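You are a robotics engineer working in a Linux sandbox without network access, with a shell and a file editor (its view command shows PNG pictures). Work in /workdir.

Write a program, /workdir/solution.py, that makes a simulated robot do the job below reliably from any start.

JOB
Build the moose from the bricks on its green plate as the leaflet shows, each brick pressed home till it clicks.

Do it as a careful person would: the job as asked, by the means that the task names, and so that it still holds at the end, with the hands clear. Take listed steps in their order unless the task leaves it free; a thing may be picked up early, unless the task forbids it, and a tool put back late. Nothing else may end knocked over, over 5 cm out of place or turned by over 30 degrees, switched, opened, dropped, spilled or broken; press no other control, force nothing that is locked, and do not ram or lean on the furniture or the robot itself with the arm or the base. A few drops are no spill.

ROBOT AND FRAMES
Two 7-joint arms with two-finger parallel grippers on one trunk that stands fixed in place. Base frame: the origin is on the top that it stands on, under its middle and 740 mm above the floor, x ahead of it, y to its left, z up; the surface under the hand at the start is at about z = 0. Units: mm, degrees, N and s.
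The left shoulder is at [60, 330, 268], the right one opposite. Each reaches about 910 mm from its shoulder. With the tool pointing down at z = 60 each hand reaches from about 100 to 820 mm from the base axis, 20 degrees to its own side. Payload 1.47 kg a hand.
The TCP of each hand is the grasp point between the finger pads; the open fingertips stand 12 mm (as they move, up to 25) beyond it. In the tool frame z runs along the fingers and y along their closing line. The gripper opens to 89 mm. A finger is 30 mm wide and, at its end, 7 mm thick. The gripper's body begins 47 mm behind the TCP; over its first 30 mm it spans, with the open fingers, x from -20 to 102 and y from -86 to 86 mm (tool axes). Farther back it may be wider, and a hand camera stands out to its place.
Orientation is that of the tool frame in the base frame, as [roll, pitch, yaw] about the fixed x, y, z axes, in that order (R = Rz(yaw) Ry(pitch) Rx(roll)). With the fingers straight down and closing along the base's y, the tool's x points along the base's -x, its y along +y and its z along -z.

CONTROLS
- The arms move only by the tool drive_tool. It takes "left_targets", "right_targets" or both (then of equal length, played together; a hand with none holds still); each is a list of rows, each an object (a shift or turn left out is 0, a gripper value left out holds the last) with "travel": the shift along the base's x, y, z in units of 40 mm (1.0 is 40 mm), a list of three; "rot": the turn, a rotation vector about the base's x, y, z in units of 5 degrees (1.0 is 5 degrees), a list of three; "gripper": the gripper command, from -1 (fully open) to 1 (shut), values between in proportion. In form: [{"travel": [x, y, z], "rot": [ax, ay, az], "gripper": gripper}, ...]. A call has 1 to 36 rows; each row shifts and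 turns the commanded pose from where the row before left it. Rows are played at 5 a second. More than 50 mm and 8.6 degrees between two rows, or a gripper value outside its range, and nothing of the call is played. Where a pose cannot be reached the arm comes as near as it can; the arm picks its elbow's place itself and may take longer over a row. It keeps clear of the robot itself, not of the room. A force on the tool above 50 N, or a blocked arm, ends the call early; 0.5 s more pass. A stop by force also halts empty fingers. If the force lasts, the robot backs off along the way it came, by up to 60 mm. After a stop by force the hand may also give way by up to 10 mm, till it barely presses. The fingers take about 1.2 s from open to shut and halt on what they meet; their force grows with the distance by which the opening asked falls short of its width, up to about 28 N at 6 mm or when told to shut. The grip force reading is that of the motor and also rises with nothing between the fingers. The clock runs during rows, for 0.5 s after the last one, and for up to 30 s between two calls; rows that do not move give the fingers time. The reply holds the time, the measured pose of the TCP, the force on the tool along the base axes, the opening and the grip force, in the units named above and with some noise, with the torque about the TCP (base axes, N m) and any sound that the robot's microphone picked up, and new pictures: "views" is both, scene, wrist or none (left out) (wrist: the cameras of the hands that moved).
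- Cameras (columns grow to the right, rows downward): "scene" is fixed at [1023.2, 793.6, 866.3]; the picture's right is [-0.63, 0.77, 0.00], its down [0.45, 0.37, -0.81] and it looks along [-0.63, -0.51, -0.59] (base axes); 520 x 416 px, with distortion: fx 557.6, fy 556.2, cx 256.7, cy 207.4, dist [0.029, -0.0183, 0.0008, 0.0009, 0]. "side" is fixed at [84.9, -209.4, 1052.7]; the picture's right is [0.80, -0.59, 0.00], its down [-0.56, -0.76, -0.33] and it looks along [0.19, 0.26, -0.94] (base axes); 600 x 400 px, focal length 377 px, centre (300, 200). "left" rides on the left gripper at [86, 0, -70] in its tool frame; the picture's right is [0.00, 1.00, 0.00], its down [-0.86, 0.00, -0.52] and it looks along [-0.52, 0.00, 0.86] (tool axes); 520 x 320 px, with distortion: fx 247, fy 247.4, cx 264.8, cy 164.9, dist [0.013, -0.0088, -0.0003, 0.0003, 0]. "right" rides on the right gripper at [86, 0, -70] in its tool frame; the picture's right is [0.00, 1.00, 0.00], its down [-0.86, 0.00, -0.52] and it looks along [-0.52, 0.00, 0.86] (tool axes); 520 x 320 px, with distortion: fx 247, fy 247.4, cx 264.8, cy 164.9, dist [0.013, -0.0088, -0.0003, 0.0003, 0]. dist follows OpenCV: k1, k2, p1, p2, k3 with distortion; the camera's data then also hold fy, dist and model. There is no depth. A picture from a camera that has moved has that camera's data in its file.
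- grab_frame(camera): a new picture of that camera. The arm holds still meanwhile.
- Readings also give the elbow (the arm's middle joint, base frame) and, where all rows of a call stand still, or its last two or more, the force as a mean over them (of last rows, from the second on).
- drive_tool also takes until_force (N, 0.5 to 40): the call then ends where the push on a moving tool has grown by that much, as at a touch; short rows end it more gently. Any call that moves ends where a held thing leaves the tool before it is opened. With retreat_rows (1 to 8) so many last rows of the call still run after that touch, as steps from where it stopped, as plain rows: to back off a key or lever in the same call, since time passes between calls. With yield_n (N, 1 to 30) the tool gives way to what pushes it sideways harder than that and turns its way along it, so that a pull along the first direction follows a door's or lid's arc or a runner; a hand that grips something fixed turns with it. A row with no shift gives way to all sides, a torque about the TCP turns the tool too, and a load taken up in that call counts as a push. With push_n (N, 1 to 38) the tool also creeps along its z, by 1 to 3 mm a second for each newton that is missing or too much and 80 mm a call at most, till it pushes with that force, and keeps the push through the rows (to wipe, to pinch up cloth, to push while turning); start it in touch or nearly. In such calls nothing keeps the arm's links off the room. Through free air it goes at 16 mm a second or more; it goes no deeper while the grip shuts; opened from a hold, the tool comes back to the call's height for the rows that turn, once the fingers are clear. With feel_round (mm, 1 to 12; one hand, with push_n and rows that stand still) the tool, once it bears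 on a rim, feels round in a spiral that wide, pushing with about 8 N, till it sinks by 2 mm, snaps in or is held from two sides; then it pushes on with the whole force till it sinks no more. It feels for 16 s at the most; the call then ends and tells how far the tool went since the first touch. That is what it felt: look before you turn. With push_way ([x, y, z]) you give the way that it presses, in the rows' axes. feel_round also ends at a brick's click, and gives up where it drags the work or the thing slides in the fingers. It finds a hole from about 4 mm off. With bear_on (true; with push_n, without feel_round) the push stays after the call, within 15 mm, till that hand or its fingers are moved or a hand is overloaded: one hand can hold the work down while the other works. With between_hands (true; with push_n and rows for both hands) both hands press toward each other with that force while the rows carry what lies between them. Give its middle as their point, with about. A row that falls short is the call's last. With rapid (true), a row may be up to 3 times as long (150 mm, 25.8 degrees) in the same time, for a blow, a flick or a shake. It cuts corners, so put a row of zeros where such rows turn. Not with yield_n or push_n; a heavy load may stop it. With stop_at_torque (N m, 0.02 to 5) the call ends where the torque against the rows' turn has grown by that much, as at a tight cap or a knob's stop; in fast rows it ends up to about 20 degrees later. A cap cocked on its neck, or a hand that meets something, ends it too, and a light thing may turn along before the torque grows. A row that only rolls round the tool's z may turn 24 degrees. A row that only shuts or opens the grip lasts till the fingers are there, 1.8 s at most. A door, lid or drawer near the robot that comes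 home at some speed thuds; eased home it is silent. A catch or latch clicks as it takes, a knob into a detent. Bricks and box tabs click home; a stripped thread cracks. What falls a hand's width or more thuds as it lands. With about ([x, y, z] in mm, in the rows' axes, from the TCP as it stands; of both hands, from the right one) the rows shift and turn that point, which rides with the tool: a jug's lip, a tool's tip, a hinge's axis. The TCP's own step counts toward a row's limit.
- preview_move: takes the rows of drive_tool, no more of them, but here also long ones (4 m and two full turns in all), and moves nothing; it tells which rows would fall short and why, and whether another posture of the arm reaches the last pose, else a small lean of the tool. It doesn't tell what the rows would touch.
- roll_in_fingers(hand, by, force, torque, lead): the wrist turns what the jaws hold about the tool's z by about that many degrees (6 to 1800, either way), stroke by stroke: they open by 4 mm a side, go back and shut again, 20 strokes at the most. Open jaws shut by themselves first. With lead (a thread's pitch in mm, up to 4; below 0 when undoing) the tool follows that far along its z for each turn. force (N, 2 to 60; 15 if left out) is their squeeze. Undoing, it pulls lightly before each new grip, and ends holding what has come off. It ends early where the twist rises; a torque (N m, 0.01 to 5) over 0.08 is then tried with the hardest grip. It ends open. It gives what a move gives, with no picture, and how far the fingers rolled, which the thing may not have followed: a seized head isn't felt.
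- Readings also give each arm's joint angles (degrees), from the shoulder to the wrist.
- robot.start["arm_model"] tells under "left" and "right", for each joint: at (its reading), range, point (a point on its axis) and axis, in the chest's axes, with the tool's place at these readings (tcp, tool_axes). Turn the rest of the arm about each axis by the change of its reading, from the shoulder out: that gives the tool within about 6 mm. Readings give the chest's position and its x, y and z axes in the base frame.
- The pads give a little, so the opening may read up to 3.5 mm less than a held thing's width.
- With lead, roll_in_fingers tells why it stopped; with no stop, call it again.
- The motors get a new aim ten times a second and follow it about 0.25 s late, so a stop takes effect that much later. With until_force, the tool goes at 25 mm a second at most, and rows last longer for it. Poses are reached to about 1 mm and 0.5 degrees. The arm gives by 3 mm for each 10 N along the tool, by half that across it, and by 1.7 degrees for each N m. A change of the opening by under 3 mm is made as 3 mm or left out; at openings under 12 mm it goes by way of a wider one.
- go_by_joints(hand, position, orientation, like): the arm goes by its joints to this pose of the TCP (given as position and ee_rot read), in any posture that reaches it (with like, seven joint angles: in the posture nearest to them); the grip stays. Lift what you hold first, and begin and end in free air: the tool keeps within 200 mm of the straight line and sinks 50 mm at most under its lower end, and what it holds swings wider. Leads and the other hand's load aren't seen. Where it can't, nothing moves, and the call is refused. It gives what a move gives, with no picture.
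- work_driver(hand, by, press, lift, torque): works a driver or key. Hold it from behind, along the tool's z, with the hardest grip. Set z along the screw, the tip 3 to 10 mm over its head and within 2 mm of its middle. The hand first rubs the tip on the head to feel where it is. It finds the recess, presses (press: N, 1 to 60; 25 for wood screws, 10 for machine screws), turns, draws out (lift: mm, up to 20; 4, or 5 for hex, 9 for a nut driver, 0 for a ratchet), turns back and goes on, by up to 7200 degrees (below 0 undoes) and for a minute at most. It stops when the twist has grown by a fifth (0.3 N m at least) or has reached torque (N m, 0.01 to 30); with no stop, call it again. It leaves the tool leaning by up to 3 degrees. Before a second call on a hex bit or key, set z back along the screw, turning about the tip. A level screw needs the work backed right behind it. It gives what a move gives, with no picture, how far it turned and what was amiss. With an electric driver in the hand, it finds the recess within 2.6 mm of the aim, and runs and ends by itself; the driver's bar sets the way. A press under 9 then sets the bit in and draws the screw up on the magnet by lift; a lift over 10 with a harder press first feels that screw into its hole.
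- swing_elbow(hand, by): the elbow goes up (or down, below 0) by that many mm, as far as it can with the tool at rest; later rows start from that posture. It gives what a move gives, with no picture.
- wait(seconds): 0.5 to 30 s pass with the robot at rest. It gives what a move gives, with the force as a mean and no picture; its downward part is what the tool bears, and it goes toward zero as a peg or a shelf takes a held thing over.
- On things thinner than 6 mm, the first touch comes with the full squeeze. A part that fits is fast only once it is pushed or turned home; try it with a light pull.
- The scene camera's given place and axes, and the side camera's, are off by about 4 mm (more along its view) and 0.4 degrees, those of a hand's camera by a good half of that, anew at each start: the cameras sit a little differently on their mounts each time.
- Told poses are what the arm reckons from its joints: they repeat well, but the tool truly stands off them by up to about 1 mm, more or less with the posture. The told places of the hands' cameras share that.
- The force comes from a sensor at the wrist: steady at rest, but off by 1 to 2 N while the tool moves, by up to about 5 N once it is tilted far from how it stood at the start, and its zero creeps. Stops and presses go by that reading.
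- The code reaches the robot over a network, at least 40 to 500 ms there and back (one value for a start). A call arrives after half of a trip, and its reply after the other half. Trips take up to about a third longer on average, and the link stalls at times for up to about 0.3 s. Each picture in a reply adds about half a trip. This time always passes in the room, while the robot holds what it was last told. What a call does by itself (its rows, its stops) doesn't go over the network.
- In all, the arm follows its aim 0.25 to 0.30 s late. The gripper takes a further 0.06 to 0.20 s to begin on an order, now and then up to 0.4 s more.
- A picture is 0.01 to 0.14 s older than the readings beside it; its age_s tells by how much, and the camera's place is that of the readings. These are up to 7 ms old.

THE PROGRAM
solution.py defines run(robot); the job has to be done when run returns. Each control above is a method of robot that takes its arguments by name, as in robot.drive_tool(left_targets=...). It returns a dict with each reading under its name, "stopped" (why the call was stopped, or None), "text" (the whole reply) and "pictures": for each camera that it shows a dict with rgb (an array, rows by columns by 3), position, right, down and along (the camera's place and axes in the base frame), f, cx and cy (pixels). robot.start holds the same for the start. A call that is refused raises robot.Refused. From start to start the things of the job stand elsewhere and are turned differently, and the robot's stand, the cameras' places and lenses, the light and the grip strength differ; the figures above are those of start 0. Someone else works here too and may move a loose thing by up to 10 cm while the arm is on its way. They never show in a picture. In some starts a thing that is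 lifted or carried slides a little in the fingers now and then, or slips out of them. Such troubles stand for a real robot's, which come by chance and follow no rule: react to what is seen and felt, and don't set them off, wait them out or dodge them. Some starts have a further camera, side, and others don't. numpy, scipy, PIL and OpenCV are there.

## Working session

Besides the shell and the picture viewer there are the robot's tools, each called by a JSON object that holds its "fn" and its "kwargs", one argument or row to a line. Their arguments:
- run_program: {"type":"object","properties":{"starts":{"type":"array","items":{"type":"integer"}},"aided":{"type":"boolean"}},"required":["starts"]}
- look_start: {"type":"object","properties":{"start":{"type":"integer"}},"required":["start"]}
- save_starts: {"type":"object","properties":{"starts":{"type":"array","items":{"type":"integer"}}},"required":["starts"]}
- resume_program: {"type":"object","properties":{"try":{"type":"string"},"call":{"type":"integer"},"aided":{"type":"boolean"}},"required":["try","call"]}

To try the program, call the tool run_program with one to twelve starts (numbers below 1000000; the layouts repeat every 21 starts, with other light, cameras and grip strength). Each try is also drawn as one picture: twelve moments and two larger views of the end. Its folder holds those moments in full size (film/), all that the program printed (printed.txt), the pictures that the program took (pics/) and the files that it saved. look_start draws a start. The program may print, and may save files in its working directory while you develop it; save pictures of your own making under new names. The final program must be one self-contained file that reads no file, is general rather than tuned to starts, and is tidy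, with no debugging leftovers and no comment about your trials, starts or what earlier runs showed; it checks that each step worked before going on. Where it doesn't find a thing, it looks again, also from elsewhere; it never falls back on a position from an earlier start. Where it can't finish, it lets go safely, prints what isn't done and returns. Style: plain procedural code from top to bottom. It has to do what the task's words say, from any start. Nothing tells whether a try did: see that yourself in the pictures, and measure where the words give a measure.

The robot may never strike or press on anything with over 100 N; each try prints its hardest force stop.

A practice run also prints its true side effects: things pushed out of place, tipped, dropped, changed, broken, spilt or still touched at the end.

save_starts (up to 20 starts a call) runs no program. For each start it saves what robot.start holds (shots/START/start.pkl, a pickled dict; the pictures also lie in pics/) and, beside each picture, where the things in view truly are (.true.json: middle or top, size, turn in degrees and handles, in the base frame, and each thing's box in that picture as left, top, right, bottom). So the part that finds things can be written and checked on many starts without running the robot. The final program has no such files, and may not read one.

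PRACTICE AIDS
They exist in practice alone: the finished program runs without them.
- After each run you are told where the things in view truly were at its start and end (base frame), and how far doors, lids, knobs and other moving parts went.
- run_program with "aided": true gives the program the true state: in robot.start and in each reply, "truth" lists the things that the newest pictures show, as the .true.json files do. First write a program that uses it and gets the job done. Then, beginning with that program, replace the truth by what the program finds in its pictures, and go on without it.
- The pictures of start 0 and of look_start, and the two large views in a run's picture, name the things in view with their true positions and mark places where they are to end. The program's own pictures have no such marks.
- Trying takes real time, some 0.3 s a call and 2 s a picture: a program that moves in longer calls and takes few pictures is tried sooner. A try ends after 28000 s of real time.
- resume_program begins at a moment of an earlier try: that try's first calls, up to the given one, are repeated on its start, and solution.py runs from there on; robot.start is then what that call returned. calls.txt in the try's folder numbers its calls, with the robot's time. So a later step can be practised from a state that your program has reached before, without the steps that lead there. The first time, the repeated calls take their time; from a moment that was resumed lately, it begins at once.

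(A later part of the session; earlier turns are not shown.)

{"fn": "run_program", "kwargs": {
  "starts": [67,106,108,110,111,112,113,114,115,116,120,105],
  "aided": true
}}

```text
start 67: the program ran to its end; ended at 1223 s after 717 calls; force stops 0; side effects: none; picture: runs/025_start67/film.png
truly, at the start (base frame, mm): green base plate middle [318.0, 68.0, 14.0], turned 169.0 degrees; grey two-by-two brick middle [92.0, 63.0, 12.0], turned -124.0 degrees; grey two-by-two brick middle [163.0, 142.0, 12.0], turned 98.0 degrees; white two-by-two brick middle [408.0, -107.0, 21.0], turned 45.0 degrees; brown two-by-two brick middle [357.0, 213.0, 21.0], turned -90.0 degrees; brown two-by-two brick middle [145.0, -45.0, 12.0], turned -127.0 degrees; white two-by-two brick middle [435.0, 402.0, 21.0], turned 35.0 degrees; brown two-by-six brick middle [296.0, 374.0, 21.0], turned -89.0 degrees; yellow two-by-two brick middle [226.0, 347.0, 21.0], turned 35.0 degrees; brown two-by-three brick middle [226.0, 206.0, 21.0], turned 162.0 degrees; brown two-by-four brick middle [135.0, -203.0, 12.0], turned -94.0 degrees; brown two-by-two sloped brick middle [357.0, 338.0, 21.0], turned -175.0 degrees; brown two-by-four brick middle [405.0, -208.0, 21.0], turned -144.0 degrees; brown two-by-two brick middle [139.0, 200.0, 12.0], turned 39.0 degrees; black two-by-three sloped brick middle [376.0, -310.0, 21.0], turned -78.0 degrees; beige two-by-six building plate middle [300.0, -381.0, 14.0], turned 105.0 degrees
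truly, at the end (base frame, mm): green base plate middle [313.0, 71.0, 14.0], turned 169.0 degrees; grey two-by-two brick middle [363.0, 77.0, 27.0], turned -101.0 degrees; grey two-by-two brick middle [301.0, 89.0, 27.0], turned 79.0 degrees; white two-by-two brick middle [244.0, 51.0, 27.0], turned 79.0 degrees; brown two-by-two brick middle [363.0, 77.0, 46.0], turned -101.0 degrees; brown two-by-two brick middle [301.0, 89.0, 46.0], turned -101.0 degrees; white two-by-two brick middle [245.0, 51.0, 46.0], turned -11.0 degrees; brown two-by-six brick middle [332.0, 83.0, 66.0], turned 169.0 degrees; yellow two-by-two brick middle [245.0, 51.0, 66.0], turned -11.0 degrees; brown two-by-three brick middle [355.0, 79.0, 85.0], turned 169.0 degrees; brown two-by-four brick middle [285.0, 92.0, 104.0], turned -11.0 degrees; brown two-by-two sloped brick middle [332.0, 83.0, 104.0], turned -11.0 degrees; brown two-by-four brick middle [300.0, 89.0, 85.0], turned 169.0 degrees; brown two-by-two brick middle [300.0, 89.0, 123.0], turned -11.0 degrees; black two-by-three sloped brick middle [261.0, 96.0, 123.0], turned 169.0 degrees; beige two-by-six building plate middle [300.0, 89.0, 136.0], turned -101.0 degrees
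END built 19 joints 19 clock 1222.8 real 3154 cpu 104 MB 267

start 106: the program ran to its end; ended at 1124 s after 763 calls; force stops 0; side effects: none; picture: runs/025_start106/film.png
truly, at the start (base frame, mm): green base plate middle [298.0, -123.0, 14.0], turned 91.0 degrees; grey two-by-two brick middle [177.0, -73.0, 21.0], turned 151.0 degrees; grey two-by-two brick middle [90.0, -233.0, 12.0], turned 123.0 degrees; white two-by-two brick middle [374.0, -299.0, 21.0], turned -4.0 degrees; brown two-by-two brick middle [361.0, 37.0, 21.0], turned -26.0 degrees; brown two-by-two brick middle [164.0, -400.0, 21.0], turned -169.0 degrees; white two-by-two brick middle [352.0, 124.0, 21.0], turned -2.0 degrees; brown two-by-six brick middle [221.0, 155.0, 21.0], turned -159.0 degrees; yellow two-by-two brick middle [32.0, 121.0, 12.0], turned -68.0 degrees; brown two-by-three brick middle [136.0, 197.0, 17.0], turned 93.0 degrees; brown two-by-four brick middle [-14.0, -211.0, 12.0], turned -87.0 degrees; brown two-by-two sloped brick middle [361.0, 185.0, 21.0], turned 54.0 degrees; brown two-by-four brick middle [340.0, -372.0, 21.0], turned 150.0 degrees; brown two-by-two brick middle [242.0, 7.0, 21.0], turned -38.0 degrees; black two-by-three sloped brick middle [313.0, -524.0, 21.0], turned -124.0 degrees; beige two-by-six building plate middle [212.0, -508.0, 14.0], turned -58.0 degrees
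truly, at the end (base frame, mm): green base plate middle [284.0, -124.0, 14.0], turned 91.0 degrees; grey two-by-two brick middle [300.0, -108.0, 27.0], turned 91.0 degrees; grey two-by-two brick middle [301.0, -172.0, 27.0], turned 91.0 degrees; white two-by-two brick middle [251.0, -61.0, 46.0], turned 91.0 degrees; brown two-by-two brick middle [301.0, -172.0, 46.0], turned -89.0 degrees; brown two-by-two brick middle [300.0, -108.0, 123.0], turned -179.0 degrees; white two-by-two brick middle [251.0, -61.0, 27.0], turned 1.0 degrees; brown two-by-six brick middle [300.0, -140.0, 66.0], turned -89.0 degrees; yellow two-by-two brick middle [251.0, -61.0, 66.0], turned -89.0 degrees; brown two-by-three brick middle [301.0, -164.0, 85.0], turned 91.0 degrees; brown two-by-four brick middle [300.0, -92.0, 104.0], turned -89.0 degrees; brown two-by-two sloped brick middle [300.0, -140.0, 104.0], turned -89.0 degrees; brown two-by-four brick middle [300.0, -108.0, 85.0], turned -89.0 degrees; brown two-by-two brick middle [300.0, -108.0, 46.0], turned -89.0 degrees; black two-by-three sloped brick middle [299.0, -68.0, 123.0], turned 91.0 degrees; beige two-by-six building plate middle [300.0, -108.0, 136.0], turned 1.0 degrees
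END built 19 joints 19 clock 1123.9 real 3080 cpu 118 MB 266

start 108: the program ran to its end; ended at 1094 s after 812 calls; force stops 0; side effects: none; picture: runs/025_start108/film.png
truly, at the start (base frame, mm): green base plate middle [348.0, 127.0, 14.0], turned 91.0 degrees; grey two-by-two brick middle [187.0, 520.0, 17.0], turned -178.0 degrees; grey two-by-two brick middle [115.0, 142.0, 12.0], turned -136.0 degrees; white two-by-two brick middle [359.0, -34.0, 21.0], turned -77.0 degrees; brown two-by-two brick middle [452.0, 27.0, 21.0], turned -52.0 degrees; brown two-by-two brick middle [256.0, 129.0, 21.0], turned 170.0 degrees; white two-by-two brick middle [440.0, 523.0, 21.0], turned 93.0 degrees; brown two-by-six brick middle [291.0, 426.0, 21.0], turned 59.0 degrees; yellow two-by-two brick middle [214.0, 407.0, 21.0], turned 91.0 degrees; brown two-by-three brick middle [344.0, 333.0, 21.0], turned -11.0 degrees; brown two-by-four brick middle [153.0, 16.0, 12.0], turned -31.0 degrees; brown two-by-two sloped brick middle [384.0, 557.0, 21.0], turned 64.0 degrees; brown two-by-four brick middle [395.0, -106.0, 21.0], turned 29.0 degrees; brown two-by-two brick middle [187.0, 202.0, 17.0], turned -122.0 degrees; black two-by-three sloped brick middle [451.0, -187.0, 21.0], turned 100.0 degrees; beige two-by-six building plate middle [335.0, -262.0, 14.0], turned -179.0 degrees
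truly, at the end (base frame, mm): green base plate middle [344.0, 133.0, 14.0], turned 94.0 degrees; grey two-by-two brick middle [359.0, 150.0, 27.0], turned 94.0 degrees; grey two-by-two brick middle [363.0, 86.0, 27.0], turned -176.0 degrees; white two-by-two brick middle [308.0, 195.0, 46.0], turned -86.0 degrees; brown two-by-two brick middle [359.0, 150.0, 46.0], turned 4.0 degrees; brown two-by-two brick middle [363.0, 86.0, 46.0], turned -176.0 degrees; white two-by-two brick middle [308.0, 195.0, 27.0], turned 4.0 degrees; brown two-by-six brick middle [361.0, 118.0, 66.0], turned -86.0 degrees; yellow two-by-two brick middle [308.0, 195.0, 66.0], turned 94.0 degrees; brown two-by-three brick middle [362.0, 94.0, 85.0], turned -86.0 degrees; brown two-by-four brick middle [358.0, 166.0, 104.0], turned -86.0 degrees; brown two-by-two sloped brick middle [361.0, 118.0, 104.0], turned -86.0 degrees; brown two-by-four brick middle [359.0, 150.0, 85.0], turned 94.0 degrees; brown two-by-two brick middle [359.0, 150.0, 123.0], turned -86.0 degrees; black two-by-three sloped brick middle [356.0, 190.0, 123.0], turned 94.0 degrees; beige two-by-six building plate middle [359.0, 150.0, 136.0], turned -176.0 degrees
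END built 19 joints 19 clock 1093.8 real 2998 cpu 118 MB 267

start 110: the program ran to its end; ended at 1226 s after 807 calls; force stops 0; side effects: none; picture: runs/025_start110/film.png
truly, at the start (base frame, mm): green base plate middle [310.0, -84.0, 14.0], turned -178.0 degrees; grey two-by-two brick middle [104.0, 48.0, 12.0], turned -39.0 degrees; grey two-by-two brick middle [186.0, -357.0, 17.0], turned -101.0 degrees; white two-by-two brick middle [357.0, -191.0, 21.0], turned 147.0 degrees; brown two-by-two brick middle [446.0, -113.0, 21.0], turned 166.0 degrees; brown two-by-two brick middle [251.0, 1.0, 21.0], turned -161.0 degrees; white two-by-two brick middle [374.0, 182.0, 21.0], turned -18.0 degrees; brown two-by-six brick middle [15.0, 220.0, 12.0], turned 135.0 degrees; yellow two-by-two brick middle [145.0, -10.0, 12.0], turned 165.0 degrees; brown two-by-three brick middle [324.0, 53.0, 21.0], turned 53.0 degrees; brown two-by-four brick middle [118.0, -182.0, 12.0], turned 137.0 degrees; brown two-by-two sloped brick middle [395.0, 347.0, 21.0], turned -73.0 degrees; brown two-by-four brick middle [429.0, -341.0, 21.0], turned 43.0 degrees; brown two-by-two brick middle [277.0, 137.0, 21.0], turned -91.0 degrees; black two-by-three sloped brick middle [373.0, -435.0, 21.0], turned -159.0 degrees; beige two-by-six building plate middle [288.0, -415.0, 14.0], turned 91.0 degrees
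truly, at the end (base frame, mm): green base plate middle [312.0, -79.0, 14.0], turned -179.0 degrees; grey two-by-two brick middle [360.0, -62.0, 27.0], turned -89.0 degrees; grey two-by-two brick middle [296.0, -63.0, 27.0], turned -89.0 degrees; white two-by-two brick middle [249.0, -113.0, 46.0], turned -178.0 degrees; brown two-by-two brick middle [360.0, -62.0, 46.0], turned -179.0 degrees; brown two-by-two brick middle [296.0, -63.0, 46.0], turned -179.0 degrees; white two-by-two brick middle [249.0, -113.0, 27.0], turned 1.0 degrees; brown two-by-six brick middle [328.0, -63.0, 66.0], turned 2.0 degrees; yellow two-by-two brick middle [249.0, -113.0, 66.0], turned -178.0 degrees; brown two-by-three brick middle [352.0, -62.0, 85.0], turned 2.0 degrees; brown two-by-four brick middle [280.0, -64.0, 104.0], turned -179.0 degrees; brown two-by-two sloped brick middle [328.0, -63.0, 104.0], turned 1.0 degrees; brown two-by-four brick middle [296.0, -63.0, 85.0], turned 1.0 degrees; brown two-by-two brick middle [296.0, -64.0, 123.0], turned -89.0 degrees; black two-by-three sloped brick middle [256.0, -64.0, 123.0], turned -179.0 degrees; beige two-by-six building plate middle [296.0, -64.0, 136.0], turned -89.0 degrees
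END built 19 joints 19 clock 1226.3 real 3170 cpu 102 MB 267

start 111: the program ran to its end; ended at 912 s after 693 calls; force stops 0; side effects: none; picture: runs/025_start111/film.png
truly, at the start (base frame, mm): green base plate middle [347.0, -143.0, 14.0], turned 91.0 degrees; grey two-by-two brick middle [327.0, -13.0, 21.0], turned -159.0 degrees; grey two-by-two brick middle [233.0, -443.0, 21.0], turned 125.0 degrees; white two-by-two brick middle [446.0, -262.0, 21.0], turned 73.0 degrees; brown two-by-two brick middle [416.0, 7.0, 21.0], turned 113.0 degrees; brown two-by-two brick middle [154.0, -308.0, 12.0], turned 109.0 degrees; white two-by-two brick middle [386.0, 147.0, 21.0], turned 154.0 degrees; brown two-by-six brick middle [164.0, 147.0, 17.0], turned 172.0 degrees; yellow two-by-two brick middle [183.0, 14.0, 16.0], turned -164.0 degrees; brown two-by-three brick middle [248.0, -32.0, 21.0], turned -10.0 degrees; brown two-by-four brick middle [127.0, -151.0, 12.0], turned -22.0 degrees; brown two-by-two sloped brick middle [446.0, 220.0, 21.0], turned -8.0 degrees; brown two-by-four brick middle [435.0, -456.0, 21.0], turned -89.0 degrees; brown two-by-two brick middle [296.0, 102.0, 21.0], turned -62.0 degrees; black two-by-three sloped brick middle [368.0, -427.0, 21.0], turned 170.0 degrees; beige two-by-six building plate middle [256.0, -535.0, 14.0], turned 40.0 degrees
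truly, at the end (base frame, mm): green base plate middle [337.0, -145.0, 14.0], turned 91.0 degrees; grey two-by-two brick middle [354.0, -193.0, 27.0], turned -179.0 degrees; grey two-by-two brick middle [352.0, -129.0, 27.0], turned -179.0 degrees; white two-by-two brick middle [303.0, -82.0, 46.0], turned 91.0 degrees; brown two-by-two brick middle [354.0, -193.0, 46.0], turned 91.0 degrees; brown two-by-two brick middle [352.0, -129.0, 46.0], turned 91.0 degrees; white two-by-two brick middle [303.0, -82.0, 27.0], turned 91.0 degrees; brown two-by-six brick middle [353.0, -161.0, 66.0], turned 91.0 degrees; yellow two-by-two brick middle [303.0, -82.0, 66.0], turned -179.0 degrees; brown two-by-three brick middle [353.0, -185.0, 85.0], turned 91.0 degrees; brown two-by-four brick middle [352.0, -129.0, 85.0], turned -89.0 degrees; brown two-by-two sloped brick middle [353.0, -161.0, 104.0], turned -89.0 degrees; brown two-by-four brick middle [352.0, -113.0, 104.0], turned 91.0 degrees; brown two-by-two brick middle [352.0, -129.0, 123.0], turned -89.0 degrees; black two-by-three sloped brick middle [352.0, -89.0, 123.0], turned 91.0 degrees; beige two-by-six building plate middle [352.0, -129.0, 136.0], turned -179.0 degrees
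END built 19 joints 19 clock 911.9 real 2730 cpu 88 MB 266

start 112: the program ran to its end; ended at 1380 s after 879 calls; force stops 0; side effects: none; picture: runs/025_start112/film.png
truly, at the start (base frame, mm): green base plate middle [348.0, 27.0, 14.0], turned 91.0 degrees; grey two-by-two brick middle [253.0, -69.0, 21.0], turned 126.0 degrees; grey two-by-two brick middle [244.0, 5.0, 21.0], turned -22.0 degrees; white two-by-two brick middle [435.0, -153.0, 21.0], turned 49.0 degrees; brown two-by-two brick middle [400.0, 149.0, 21.0], turned -160.0 degrees; brown two-by-two brick middle [50.0, -113.0, 12.0], turned 3.0 degrees; white two-by-two brick middle [427.0, 457.0, 21.0], turned -146.0 degrees; brown two-by-six brick middle [180.0, 396.0, 18.0], turned -55.0 degrees; yellow two-by-two brick middle [76.0, 106.0, 12.0], turned 126.0 degrees; brown two-by-three brick middle [293.0, 390.0, 21.0], turned 178.0 degrees; brown two-by-four brick middle [148.0, -251.0, 12.0], turned -15.0 degrees; brown two-by-two sloped brick middle [441.0, 301.0, 21.0], turned -122.0 degrees; brown two-by-four brick middle [358.0, -201.0, 21.0], turned 93.0 degrees; brown two-by-two brick middle [150.0, 150.0, 12.0], turned -140.0 degrees; black two-by-three sloped brick middle [382.0, -305.0, 21.0], turned -119.0 degrees; beige two-by-six building plate middle [150.0, -75.0, 5.0], turned -108.0 degrees
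truly, at the end (base frame, mm): green base plate middle [346.0, 27.0, 14.0], turned 90.0 degrees; grey two-by-two brick middle [362.0, -21.0, 27.0], turned 90.0 degrees; grey two-by-two brick middle [362.0, 43.0, 27.0], turned 0.0 degrees; white two-by-two brick middle [314.0, 91.0, 27.0], turned 90.0 degrees; brown two-by-two brick middle [362.0, -21.0, 46.0], turned 180.0 degrees; brown two-by-two brick middle [362.0, 43.0, 46.0], turned 90.0 degrees; white two-by-two brick middle [314.0, 91.0, 46.0], turned 180.0 degrees; brown two-by-six brick middle [362.0, 11.0, 66.0], turned -90.0 degrees; yellow two-by-two brick middle [314.0, 91.0, 66.0], turned 180.0 degrees; brown two-by-three brick middle [362.0, -13.0, 85.0], turned 90.0 degrees; brown two-by-four brick middle [363.0, 59.0, 104.0], turned -90.0 degrees; brown two-by-two sloped brick middle [363.0, 11.0, 104.0], turned -90.0 degrees; brown two-by-four brick middle [363.0, 43.0, 85.0], turned 90.0 degrees; brown two-by-two brick middle [363.0, 43.0, 123.0], turned 180.0 degrees; black two-by-three sloped brick middle [363.0, 83.0, 123.0], turned 90.0 degrees; beige two-by-six building plate middle [363.0, 43.0, 137.0], turned 0.0 degrees
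Not done: 4 of the pieces on the model did not click.
END built 19 joints 15 clock 1380.3 real 3730 cpu 125 MB 266

start 113: the program ran to its end; ended at 1106 s after 686 calls; force stops 0; side effects: none; picture: runs/025_start113/film.png
truly, at the start (base frame, mm): green base plate middle [348.0, -23.0, 14.0], turned 91.0 degrees; grey two-by-two brick middle [106.0, -108.0, 12.0], turned -64.0 degrees; grey two-by-two brick middle [233.0, -237.0, 21.0], turned 103.0 degrees; white two-by-two brick middle [413.0, -189.0, 21.0], turned -11.0 degrees; brown two-by-two brick middle [432.0, -11.0, 21.0], turned 31.0 degrees; brown two-by-two brick middle [136.0, -174.0, 12.0], turned -51.0 degrees; white two-by-two brick middle [400.0, 410.0, 21.0], turned 2.0 degrees; brown two-by-six brick middle [261.0, 278.0, 21.0], turned 38.0 degrees; yellow two-by-two brick middle [132.0, 176.0, 12.0], turned -73.0 degrees; brown two-by-three brick middle [50.0, 177.0, 12.0], turned -9.0 degrees; brown two-by-four brick middle [230.0, -68.0, 21.0], turned 80.0 degrees; brown two-by-two sloped brick middle [455.0, 328.0, 21.0], turned -35.0 degrees; brown two-by-four brick middle [404.0, -420.0, 21.0], turned 135.0 degrees; brown two-by-two brick middle [42.0, 241.0, 12.0], turned 55.0 degrees; black two-by-three sloped brick middle [437.0, -332.0, 21.0], turned 102.0 degrees; beige two-by-six building plate middle [337.0, -344.0, 14.0], turned 172.0 degrees
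truly, at the end (base frame, mm): green base plate middle [348.0, -23.0, 14.0], turned 94.0 degrees; grey two-by-two brick middle [367.0, -70.0, 27.0], turned -86.0 degrees; grey two-by-two brick middle [363.0, -6.0, 27.0], turned 94.0 degrees; white two-by-two brick middle [312.0, 39.0, 27.0], turned 4.0 degrees; brown two-by-two brick middle [363.0, -6.0, 46.0], turned 4.0 degrees; brown two-by-two brick middle [367.0, -70.0, 46.0], turned -86.0 degrees; white two-by-two brick middle [312.0, 39.0, 46.0], turned -176.0 degrees; brown two-by-six brick middle [365.0, -38.0, 66.0], turned -86.0 degrees; yellow two-by-two brick middle [312.0, 39.0, 66.0], turned -176.0 degrees; brown two-by-three brick middle [366.0, -62.0, 85.0], turned -86.0 degrees; brown two-by-four brick middle [363.0, -6.0, 85.0], turned 94.0 degrees; brown two-by-two sloped brick middle [365.0, -37.0, 104.0], turned -86.0 degrees; brown two-by-four brick middle [362.0, 10.0, 104.0], turned -86.0 degrees; brown two-by-two brick middle [363.0, -5.0, 123.0], turned -176.0 degrees; black two-by-three sloped brick middle [360.0, 34.0, 123.0], turned 94.0 degrees; beige two-by-six building plate middle [363.0, -5.0, 136.0], turned -176.0 degrees
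END built 19 joints 19 clock 1105.4 real 2934 cpu 91 MB 266

start 114: the program ran to its end; ended at 1268 s after 759 calls; force stops 0; side effects: none; picture: runs/025_start114/film.png
truly, at the start (base frame, mm): green base plate middle [348.0, -73.0, 14.0], turned 91.0 degrees; grey two-by-two brick middle [217.0, -161.0, 21.0], turned 74.0 degrees; grey two-by-two brick middle [32.0, -221.0, 12.0], turned 118.0 degrees; white two-by-two brick middle [435.0, -205.0, 21.0], turned -23.0 degrees; brown two-by-two brick middle [435.0, 81.0, 21.0], turned 51.0 degrees; brown two-by-two brick middle [213.0, -401.0, 21.0], turned -59.0 degrees; white two-by-two brick middle [460.0, 162.0, 21.0], turned 23.0 degrees; brown two-by-six brick middle [272.0, 376.0, 18.0], turned -30.0 degrees; yellow two-by-two brick middle [135.0, -75.0, 12.0], turned 70.0 degrees; brown two-by-three brick middle [253.0, 8.0, 21.0], turned -106.0 degrees; brown two-by-four brick middle [125.0, -201.0, 12.0], turned -57.0 degrees; brown two-by-two sloped brick middle [451.0, 336.0, 21.0], turned 178.0 degrees; brown two-by-four brick middle [371.0, -472.0, 21.0], turned 84.0 degrees; brown two-by-two brick middle [294.0, 73.0, 21.0], turned 176.0 degrees; black two-by-three sloped brick middle [379.0, -315.0, 21.0], turned 120.0 degrees; beige two-by-six building plate middle [344.0, -390.0, 14.0], turned 2.0 degrees
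truly, at the end (base frame, mm): green base plate middle [345.0, -72.0, 14.0], turned 92.0 degrees; grey two-by-two brick middle [311.0, -10.0, 27.0], turned 92.0 degrees; grey two-by-two brick middle [360.0, -56.0, 27.0], turned -88.0 degrees; white two-by-two brick middle [363.0, -120.0, 27.0], turned 2.0 degrees; brown two-by-two brick middle [362.0, -120.0, 46.0], turned 2.0 degrees; brown two-by-two brick middle [360.0, -56.0, 46.0], turned 2.0 degrees; white two-by-two brick middle [311.0, -10.0, 46.0], turned 2.0 degrees; brown two-by-six brick middle [361.0, -88.0, 66.0], turned -88.0 degrees; yellow two-by-two brick middle [311.0, -10.0, 66.0], turned 92.0 degrees; brown two-by-three brick middle [362.0, -112.0, 85.0], turned -88.0 degrees; brown two-by-four brick middle [360.0, -40.0, 104.0], turned -88.0 degrees; brown two-by-two sloped brick middle [361.0, -88.0, 104.0], turned -88.0 degrees; brown two-by-four brick middle [360.0, -56.0, 85.0], turned -88.0 degrees; brown two-by-two brick middle [360.0, -56.0, 123.0], turned -178.0 degrees; black two-by-three sloped brick middle [359.0, -16.0, 123.0], turned 92.0 degrees; beige two-by-six building plate middle [360.0, -56.0, 136.0], turned 2.0 degrees
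END built 19 joints 19 clock 1268.0 real 3310 cpu 104 MB 268

start 115: the program ran to its end; ended at 955 s after 658 calls; force stops 0; side effects: none; picture: runs/025_start115/film.png
truly, at the start (base frame, mm): green base plate middle [298.0, -23.0, 14.0], turned 91.0 degrees; grey two-by-two brick middle [205.0, 406.0, 21.0], turned -47.0 degrees; grey two-by-two brick middle [254.0, -392.0, 21.0], turned -137.0 degrees; white two-by-two brick middle [369.0, 106.0, 21.0], turned -56.0 degrees; brown two-by-two brick middle [307.0, 163.0, 21.0], turned -90.0 degrees; brown two-by-two brick middle [152.0, 38.0, 21.0], turned -71.0 degrees; white two-by-two brick middle [365.0, 229.0, 21.0], turned 34.0 degrees; brown two-by-six brick middle [84.0, 132.0, 12.0], turned -113.0 degrees; yellow two-by-two brick middle [255.0, 112.0, 21.0], turned -140.0 degrees; brown two-by-three brick middle [181.0, 120.0, 21.0], turned 173.0 degrees; brown two-by-four brick middle [133.0, -96.0, 16.0], turned 91.0 degrees; brown two-by-two sloped brick middle [408.0, 326.0, 21.0], turned -116.0 degrees; brown two-by-four brick middle [327.0, -307.0, 21.0], turned -129.0 degrees; brown two-by-two brick middle [-11.0, 235.0, 12.0], turned 133.0 degrees; black two-by-three sloped brick middle [404.0, -339.0, 21.0], turned 142.0 degrees; beige two-by-six building plate middle [3.0, -133.0, 5.0], turned -85.0 degrees
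truly, at the end (base frame, mm): green base plate middle [298.0, -22.0, 14.0], turned 93.0 degrees; grey two-by-two brick middle [313.0, -5.0, 27.0], turned -177.0 degrees; grey two-by-two brick middle [316.0, -69.0, 27.0], turned -87.0 degrees; white two-by-two brick middle [263.0, 41.0, 46.0], turned -87.0 degrees; brown two-by-two brick middle [316.0, -69.0, 46.0], turned -87.0 degrees; brown two-by-two brick middle [313.0, -5.0, 46.0], turned -87.0 degrees; white two-by-two brick middle [263.0, 41.0, 27.0], turned 3.0 degrees; brown two-by-six brick middle [315.0, -37.0, 66.0], turned -87.0 degrees; yellow two-by-two brick middle [263.0, 41.0, 66.0], turned -177.0 degrees; brown two-by-three brick middle [316.0, -61.0, 85.0], turned 93.0 degrees; brown two-by-four brick middle [313.0, -5.0, 85.0], turned 93.0 degrees; brown two-by-two sloped brick middle [315.0, -37.0, 104.0], turned -87.0 degrees; brown two-by-four brick middle [312.0, 11.0, 104.0], turned -87.0 degrees; brown two-by-two brick middle [313.0, -5.0, 123.0], turned -87.0 degrees; black two-by-three sloped brick middle [311.0, 35.0, 123.0], turned 93.0 degrees; beige two-by-six building plate middle [313.0, -5.0, 136.0], turned 3.0 degrees
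END built 19 joints 19 clock 954.6 real 2609 cpu 79 MB 267

start 116: the program ran to its end; ended at 4389 s after 1743 calls; force stops 0; side effects: moose on the floor; moose on the floor; moose on the floor; moose on the floor; moose on the floor; moose on the floor; picture: runs/025_start116/film.png
truly, at the start (base frame, mm): green base plate middle [270.0, 21.0, 14.0], turned -69.0 degrees; grey two-by-two brick middle [61.0, 223.0, 12.0], turned 28.0 degrees; grey two-by-two brick middle [87.0, -153.0, 12.0], turned 61.0 degrees; white two-by-two brick middle [314.0, -232.0, 21.0], turned 150.0 degrees; brown two-by-two brick middle [388.0, -27.0, 21.0], turned -120.0 degrees; brown two-by-two brick middle [198.0, -225.0, 21.0], turned -144.0 degrees; white two-by-two brick middle [345.0, 246.0, 21.0], turned 46.0 degrees; brown two-by-six brick middle [86.0, 33.0, 12.0], turned -89.0 degrees; yellow two-by-two brick middle [22.0, 91.0, 12.0], turned -7.0 degrees; brown two-by-three brick middle [245.0, 420.0, 18.0], turned 150.0 degrees; brown two-by-four brick middle [217.0, -381.0, 21.0], turned 49.0 degrees; brown two-by-two sloped brick middle [311.0, 354.0, 21.0], turned -92.0 degrees; brown two-by-four brick middle [386.0, -246.0, 21.0], turned -176.0 degrees; brown two-by-two brick middle [260.0, 272.0, 21.0], turned -20.0 degrees; black two-by-three sloped brick middle [331.0, -408.0, 21.0], turned 23.0 degrees; beige two-by-six building plate middle [276.0, -303.0, 14.0], turned -164.0 degrees
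truly, at the end (base frame, mm): green base plate middle [205.0, 1095.0, -695.0], turned -85.0 degrees; grey two-by-two brick middle [187.0, 1110.0, -708.0], turned -85.0 degrees; grey two-by-two brick middle [192.0, 1046.0, -708.0], turned 95.0 degrees; white two-by-two brick middle [231.0, 1161.0, -708.0], turned 4.0 degrees; brown two-by-two brick middle [191.0, 1046.0, -728.0], turned 5.0 degrees; brown two-by-two brick middle [198.0, -225.0, 21.0], turned -144.0 degrees; white two-by-two brick middle [229.0, 1162.0, -727.0], turned -176.0 degrees; brown two-by-six brick middle [20.0, 788.0, -728.0], turned -161.0 degrees; yellow two-by-two brick middle [22.0, 91.0, 12.0], turned -7.0 degrees; brown two-by-three brick middle [245.0, 420.0, 18.0], turned 150.0 degrees; brown two-by-four brick middle [217.0, -381.0, 21.0], turned 49.0 degrees; brown two-by-two sloped brick middle [311.0, 354.0, 21.0], turned -92.0 degrees; brown two-by-four brick middle [386.0, -246.0, 21.0], turned -176.0 degrees; brown two-by-two brick middle [186.0, 1111.0, -727.0], turned -85.0 degrees; black two-by-three sloped brick middle [331.0, -408.0, 21.0], turned 22.0 degrees; beige two-by-six building plate middle [276.0, -303.0, 14.0], turned -165.0 degrees
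Not done: the brown 2x6 piece is not on the model.
Not done: the yellow 2x2 piece is not on the model.
Not done: the brown 2x3 piece is not on the model.
Not done: the brown 2x4 piece is not on the model.
Not done: the brown slope piece is not on the model.
Not done: the brown 2x4 piece is not on the model.
Not done: the brown 2x2 piece is not on the model.
Not done: the black long slope piece is not on the model.
Not done: the beige flat piece is not on the model.
Not done: the beige slope piece is not on the model.
Not done: the beige slope piece is not on the model.
Not done: the beige round piece is not on the model.
Not done: the beige round piece is not on the model.
Not done: 2 of the pieces on the model did not click.
END built 6 joints 4 clock 4389.0 real 8396 cpu 1140 MB 281

start 120: the program ran to its end; ended at 2953 s after 2438 calls; force stops 2, the hardest at 55 N; side effects: none; picture: runs/025_start120/film.png
truly, at the start (base frame, mm): green base plate middle [196.0, -115.0, 14.0], turned -173.0 degrees; grey two-by-two brick middle [328.0, 66.0, 21.0], turned 154.0 degrees; grey two-by-two brick middle [271.0, -16.0, 21.0], turned 46.0 degrees; white two-by-two brick middle [457.0, 54.0, 21.0], turned -35.0 degrees; brown two-by-two brick middle [423.0, 123.0, 21.0], turned 40.0 degrees; brown two-by-two brick middle [69.0, -68.0, 12.0], turned -25.0 degrees; white two-by-two brick middle [447.0, 303.0, 21.0], turned 8.0 degrees; brown two-by-six brick middle [233.0, 276.0, 21.0], turned 83.0 degrees; yellow two-by-two brick middle [259.0, 42.0, 21.0], turned 4.0 degrees; brown two-by-three brick middle [26.0, 171.0, 12.0], turned 20.0 degrees; brown two-by-four brick middle [141.0, -20.0, 12.0], turned 7.0 degrees; brown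 two-by-two sloped brick middle [366.0, 258.0, 21.0], turned -155.0 degrees; brown two-by-four brick middle [424.0, -389.0, 21.0], turned -48.0 degrees; brown two-by-two brick middle [58.0, 82.0, 12.0], turned 133.0 degrees; black two-by-three sloped brick middle [372.0, -296.0, 21.0], turned 10.0 degrees; beige two-by-six building plate middle [214.0, -357.0, 14.0], turned -168.0 degrees
truly, at the end (base frame, mm): green base plate middle [159.0, -90.0, 11.0], turned -169.0 degrees; grey two-by-two brick middle [114.0, -115.0, 21.0], turned 101.0 degrees; grey two-by-two brick middle [176.0, -103.0, 25.0], turned 101.0 degrees; white two-by-two brick middle [214.0, -47.0, 28.0], turned -79.0 degrees; brown two-by-two brick middle [112.0, -115.0, 40.0], turned 11.0 degrees; brown two-by-two brick middle [175.0, -103.0, 45.0], turned 11.0 degrees; white two-by-two brick middle [213.0, -47.0, 47.0], turned -79.0 degrees; brown two-by-six brick middle [142.0, -109.0, 62.0], turned -169.0 degrees; yellow two-by-two brick middle [212.0, -47.0, 66.0], turned 11.0 degrees; brown two-by-three brick middle [118.0, -113.0, 79.0], turned -169.0 degrees; brown two-by-four brick middle [172.0, -103.0, 83.0], turned -169.0 degrees; brown two-by-two sloped brick middle [140.0, -109.0, 100.0], turned -169.0 degrees; brown two-by-four brick middle [187.0, -100.0, 103.0], turned 11.0 degrees; brown two-by-two brick middle [170.0, -102.0, 121.0], turned 101.0 degrees; black two-by-three sloped brick middle [209.0, -95.0, 124.0], turned 11.0 degrees; beige two-by-six building plate middle [169.0, -102.0, 134.0], turned -79.0 degrees
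Not done: 1 of the pieces on the model did not click.
END built 19 joints 18 clock 2953.4 real 8811 cpu 130 MB 267

start 105: the program ran to its end; ended at 1050 s after 725 calls; force stops 0; side effects: none; picture: runs/025_start105/film.png
truly, at the start (base frame, mm): green base plate middle [164.0, -139.0, 12.0], turned 114.0 degrees; grey two-by-two brick middle [115.0, 194.0, 12.0], turned -123.0 degrees; grey two-by-two brick middle [182.0, -285.0, 16.0], turned 92.0 degrees; white two-by-two brick middle [454.0, -123.0, 21.0], turned -107.0 degrees; brown two-by-two brick middle [392.0, 45.0, 21.0], turned -43.0 degrees; brown two-by-two brick middle [284.0, -112.0, 21.0], turned 165.0 degrees; white two-by-two brick middle [386.0, 280.0, 21.0], turned -167.0 degrees; brown two-by-six brick middle [277.0, 375.0, 21.0], turned 78.0 degrees; yellow two-by-two brick middle [292.0, 483.0, 18.0], turned 90.0 degrees; brown two-by-three brick middle [255.0, 147.0, 21.0], turned -25.0 degrees; brown two-by-four brick middle [244.0, 44.0, 21.0], turned 6.0 degrees; brown two-by-two sloped brick middle [378.0, 333.0, 21.0], turned -118.0 degrees; brown two-by-four brick middle [430.0, -225.0, 21.0], turned -75.0 degrees; brown two-by-two brick middle [93.0, 89.0, 12.0], turned -154.0 degrees; black two-by-three sloped brick middle [376.0, -303.0, 21.0], turned -34.0 degrees; beige two-by-six building plate middle [277.0, -341.0, 14.0], turned -25.0 degrees
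truly, at the end (base frame, mm): green base plate middle [353.0, -23.0, 14.0], turned 140.0 degrees; grey two-by-two brick middle [306.0, -5.0, 27.0], turned -40.0 degrees; grey two-by-two brick middle [355.0, -46.0, 27.0], turned -130.0 degrees; white two-by-two brick middle [422.0, -40.0, 46.0], turned 140.0 degrees; brown two-by-two brick middle [355.0, -46.0, 46.0], turned -40.0 degrees; brown two-by-two brick middle [306.0, -5.0, 46.0], turned 140.0 degrees; white two-by-two brick middle [422.0, -40.0, 27.0], turned -130.0 degrees; brown two-by-six brick middle [330.0, -25.0, 66.0], turned -40.0 degrees; yellow two-by-two brick middle [422.0, -40.0, 66.0], turned -40.0 degrees; brown two-by-three brick middle [312.0, -10.0, 85.0], turned -40.0 degrees; brown two-by-four brick middle [367.0, -56.0, 104.0], turned -40.0 degrees; brown two-by-two sloped brick middle [330.0, -25.0, 104.0], turned 140.0 degrees; brown two-by-four brick middle [355.0, -46.0, 85.0], turned -40.0 degrees; brown two-by-two brick middle [355.0, -46.0, 123.0], turned 140.0 degrees; black two-by-three sloped brick middle [386.0, -71.0, 123.0], turned -40.0 degrees; beige two-by-six building plate middle [355.0, -46.0, 136.0], turned 50.0 degrees
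END built 19 joints 19 clock 1049.6 real 2804 cpu 98 MB 266
```

```bash
cd /workdir/runs; awk '/^5 white/{f=1} f' 025_start116/log.txt | cut -c1-230 | head -40
```

```text
5 white 2x2 [345. 246. 9.] left -1.0 t 616.6 1501
  seen [ 0. -0. 0. 0. 0. -0.1] 0.50 57 v78 err [0.3, -0.2, -0.3] 0.4 False ['2x2 57', 'slope 31']
  load [-0.5 -0.2 0.1 -0. 0.7 0. ] 0.54
  model [-0.3 -0.1 0.3 -0.1 0. 0.2] 0.53 0.19 v79 err [-0.1, 0.1, 0.6] -0.1
  push 3.2/9 1.6/9 -0.1/12 CLICK at [-0. -0.1] drift [0.2 0. ] [-0.3 -0.4]
6 brown 2x6 [86. 33. 0.] None t 645.3 1574
   no r [511 87 31 3 -30 0 0] 0 row 15: meet the other arm; short by 5.0 mm and 1.0 deg
   no r [509 83 31 -11 -29 9 0] 11 row 15: meet the other arm; short by 27.0 mm and 4.0 de
   no r [457 87 30 4 -15 0 0] 0 row 15: meet the other arm; short by 36.0 mm and 5.0 de
   no r [456 85 30 -12 -14 4 0] 11 row 14: meet the other arm; short by 9.0 mm and 1.0 deg
   no r [474 83 31 -10 -29 9 0] 11 row 14: meet the other arm; short by 36.0 mm and 5.0 de
   no l [193 -72 31 -35 -29 9 0] 11 row 9: joint 2, 4 at its end (1 is at the shoulder); short by 22.0 mm
   no r [454 89 30 20 -14 -5 0] 11 row 14: meet the other arm; short by 7.0 mm and 1.0 deg
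   no l [181 -82 31 -7 -30 0 0] 0 row 8: joint 2, 4 at its end (1 is at the shoulder); short by 36.0 mm
  move 2x6 left [210 -78 30 151 -14 4 0] 11 [411. 282. 39.] 652.2
  seen [-0.1 -0.7 -0.2 -0. -0. -0. ] 0.57 143 v80 err [-0.3, -1.2, -0.5] -0.2 False ['2x6 144', 'flat 79']
  unwind left [88.6, -49.1, -88.7, 141.7, -43.5, 57.5, 93.5]
6 brown 2x6 [390. 246. 9.] left -2.1 t 682.7 1664
  seen [-1.5 -1.4 0.3 0. -0. -1.2] -0.03 -7 v81 err [0.9, 2.0, -6.9] -0.2 False ['2x6 44', '2x4 42']
  loose 12 [('2x6', [388, 243, 19], 0, 0.21)] missing []
6 brown 2x6 [388. 243. 9.] left -1.4 t 703.7 1720
  seen [ 1. 1.6 0.5 -0.1 0. -0.2] 0.12 30 v85 err [0.7, 1.5, -6.8] -0.2 True []
  stopped left stopped in row 5 (left hand): the force on the tool changed by as much as was asked; the c [-0.4 -0. 1.6 -0.2 0.1 -0.2]
   slid [ 1.5 0.3 -4.7 0.1 6.2 -0.1] -0.02 0.26 0.06 [ 0.1 -0. -3.7 0. 2.7 -0.4]
  load [ 1.5 0.3 -4.7 0.1 6.2 -0.1] 0.26
   ['heard: pop']
  missed left [ 7.3 -3.6 16.9 -0. -2.2 -0.2] ['heard: pop']
  missed left [ -8. 3.4 -16.6 -2. 0.5 0.5] ['heard: click']
  park by joints left every row is in reach
  model [-1.1 -1.4 0. 0. -0. 0.6] -0.24 -0.21 v87
  sought [ 23.5 -12. 0. -0. 0. -3.8] -0.09 v87
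  model [ 0.3 0.9 -0.1 -0. 0. 0.4] -0.25 -0.23 v90
  sought [ -2.4 -14.8 0.4 0. 0.1 120. ] -0.18 v90
  model [ 1.2 -0.9 -0. -0. -0. -0.1] -0.25 -0.20 v91
  sought [ 13.6 -15.6 0.1 0. 0. -13.7] -0.19 v91
  model [-0.4 1.1 -0.3 -0. 0. 0.2] -0.25 -0.23 v94
  sought [-10.5 -22.8 0.1 -0.1 0. -66.4] -0.19 v94
  model [ 0.2 0.9 -0.2 -0. -0. 0.7] -0.25 -0.23 v97
  sought [ -5.1 -13.3 0.7 0. 0. 123.3] -0.19 v97
  model [-0.4 0.8 -0.1 -0. -0. -0.4] -0.23 -0.22 v125
```

```bash
cd /workdir/runs; head -40 025_start114/log.txt | grep -vE "^  (load|model|bearing)|^   no" | cut -c1-230
```

```text
gauged (np.float64(241.71772873339333), np.float64(0.35375378090444515))
plate [347.7 -73.4 9. ] v35 err [-0.3, -0.4, 0.3] 0.5 8 [[-2.3, 0.5, -5.3, -0.4, -0.0, -0.2], [0.2, 2.3, 0.6, 0.1, -0.1, -0.1]]
  loose 0 [] missing []
0 grey 2x2 [ 216. -161. 9.] right -1.3 t 115.3 481
  seen [ 0.3 0. -0.1 -0. 0. -0.5] 0.42 48 v36 err [-0.2, -0.3, -0.4] -0.2 False ['2x2 48', '2x2 46']
  shut 24.1 0.0 [-0.3 0. 0.1]
  loose 18 [('2x2', [273, -166, 19], 0, 0.4)] missing []
0 grey 2x2 [ 435. -205. 9.] right -3.1 t 185.3 581
  seen [-0.2 0.1 -0. -0. 0. 0.3] 0.48 54 v40 err [-0.5, -0.1, -0.3] 0.1 False ['2x2 54', 'long slope 31']
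  shut 31.6 27.0 [-0.5 0.2 0. ]
  push 4.0/8 1.7/9 0.1/10 CLICK at [-0.2 -0.2] drift [0.1 0.4] [0.8 0.8]
1 grey 2x2 [ 32. -221. 0.] None t 230.1 664
  move 2x2 right [175 110 30 9 -13 -7 0] 0 [356. 149. 39.] 230.1
  seen [ 0.1 -0.3 -0.3 -0. 0. 0.2] 0.46 50 v42 err [-0.4, -0.8, -0.6] 0.6 False ['2x2 50', 'long slope 36']
1 grey 2x2 [345. 155. 9.] left -1.2 t 269.3 744
  seen [-0.7 -0.2 0. -0. -0. 0.1] 0.39 44 v43 err [-0.4, 0.1, -0.3] 0.1 False ['2x2 44', 'long slope 27']
  push 2.5/7 1.7/9 0.2/13 CLICK at [-0.3 -0.4] drift [ 0.1 -0.4] [-0.3 0.2]
2 white 2x2 [ 273. -166. 9.] right -1.0 t 312.0 842
  seen [-0.1 -0.2 -0.1 -0. -0. 0.3] 0.39 44 v45 err [-0.8, -0.4, -0.4] -0.2 True []
  push 4.5/10 4.5/15 at [ 0.4 -0.2] drift [ 1. -0.3] [-1. -2.1]
  push 2.7/8 0.3/8 0.1/20 CLICK at [-1.1 0. ] drift [-0.2 -0.5] [-2.8 -4.1]
3 brown 2x2 [435. 81. 9.] right -1.5 t 358.9 980
  seen [-0.1 0.2 0.1 -0. 0. 0. ] 0.38 44 v48 err [-0.3, 0.0, -0.2] -0.2 False ['2x2 44', 'slope 24']
   slid [ 1.6 0.3 5.4 -0. 0.8 0. ] -0.19 0.39 0.44 [ 0. 0.3 7.2 -0. 0.3 0. ]
  push 2.9/9 1.3/9 0.4/16 CLICK at [-0.4 0.4] drift [ 0. -0.3] [-1. -2.2]
4 brown 2x2 [ 213. -401. 9.] None t 391.2 1077
  move 2x2 right [219 -33 39 -25 13 8 0] 0 [ 468. -286. 39.] 391.2
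  seen [ 0.1 0.4 -0.1 -0. -0. -0.6] 0.55 60 v50 err [-0.2, 0.1, -0.4] -0.3 False ['2x2 59', '2x2 57']
4 brown 2x2 [ 466. -280. 9.] right -2.9 t 414.0 1134
```

```bash
cd /workdir/w; cat sv2.py | head -20; python3 sv2.py 025_start116:80o 025_start116:81o 025_start116:83o 025_start116:85o; grep -nE "loose|LOST|stray|shut" ../runs/025_start116/log.txt | head -14 | cut -c1-260
```

```text
import sys; from sv import *
ims=[]
for a in sys.argv[1:]:
    r,n=a.split(':'); r=r if '_' in r else '018_start'+r
    v,d=loadv(r,int(n.rstrip('o')))
    items=[]
    if n.endswith('o'):
        items=[(model_edges(),SCENE['plate'],model_boxes(SCENE['plate'],studs=0,grow=-.5),(255,0,255))]
        items+=[(SHAPES[l['shape']]['edges'],v['tool']@l['grip'],(),(255,255,0)) for h,l in SCENE['load'].items() if h==v['hand']]
    im=draw(v,items,z=2,crop=(140,40,390,320)); cv2.putText(im,a,(5,20),0,.7,(255,255,255),2); ims.append(im)
grid(ims,3)
3:  loose 0 [] missing []
9:  loose 18 [('2x2', [88, -153, 10], 0, 0.41)] missing []
15:  loose 18 [('2x2', [87, -153, 10], 0, 0.38)] missing []
24:  shut 31.5 26.8 [-0.2 0.1 0.2]
27:  shut 31.5 27.7 [ 0.4 0.1 -0.3]
36:  loose 17 [('2x2', [394, 177, 19], 0, 0.39)] missing []
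59:  loose 15 [('2x2', [198, -225, 19], 0, 0.37)] missing []
67:  shut 23.6 0.0 [-0.5 0.2 -0.1]
68:  loose 14 [('2x2', [206, 207, 19], 0, 0.48)] missing []
74:  loose 14 [('2x2', [198, -225, 19], 0, 0.4)] missing []
99:  loose 12 [('2x6', [388, 243, 19], 0, 0.21)] missing []
121:  loose 11 [('2x6', [-135, 280, 16], 90, 0.23), ('slope', [-46, 504, 8], 138, 0.11)] missing []
133:  loose 11 [] missing [6, 16]
186:  loose 11 [('round', [-94, 440, 8], 90, 0.19)] missing [6, 16]
```

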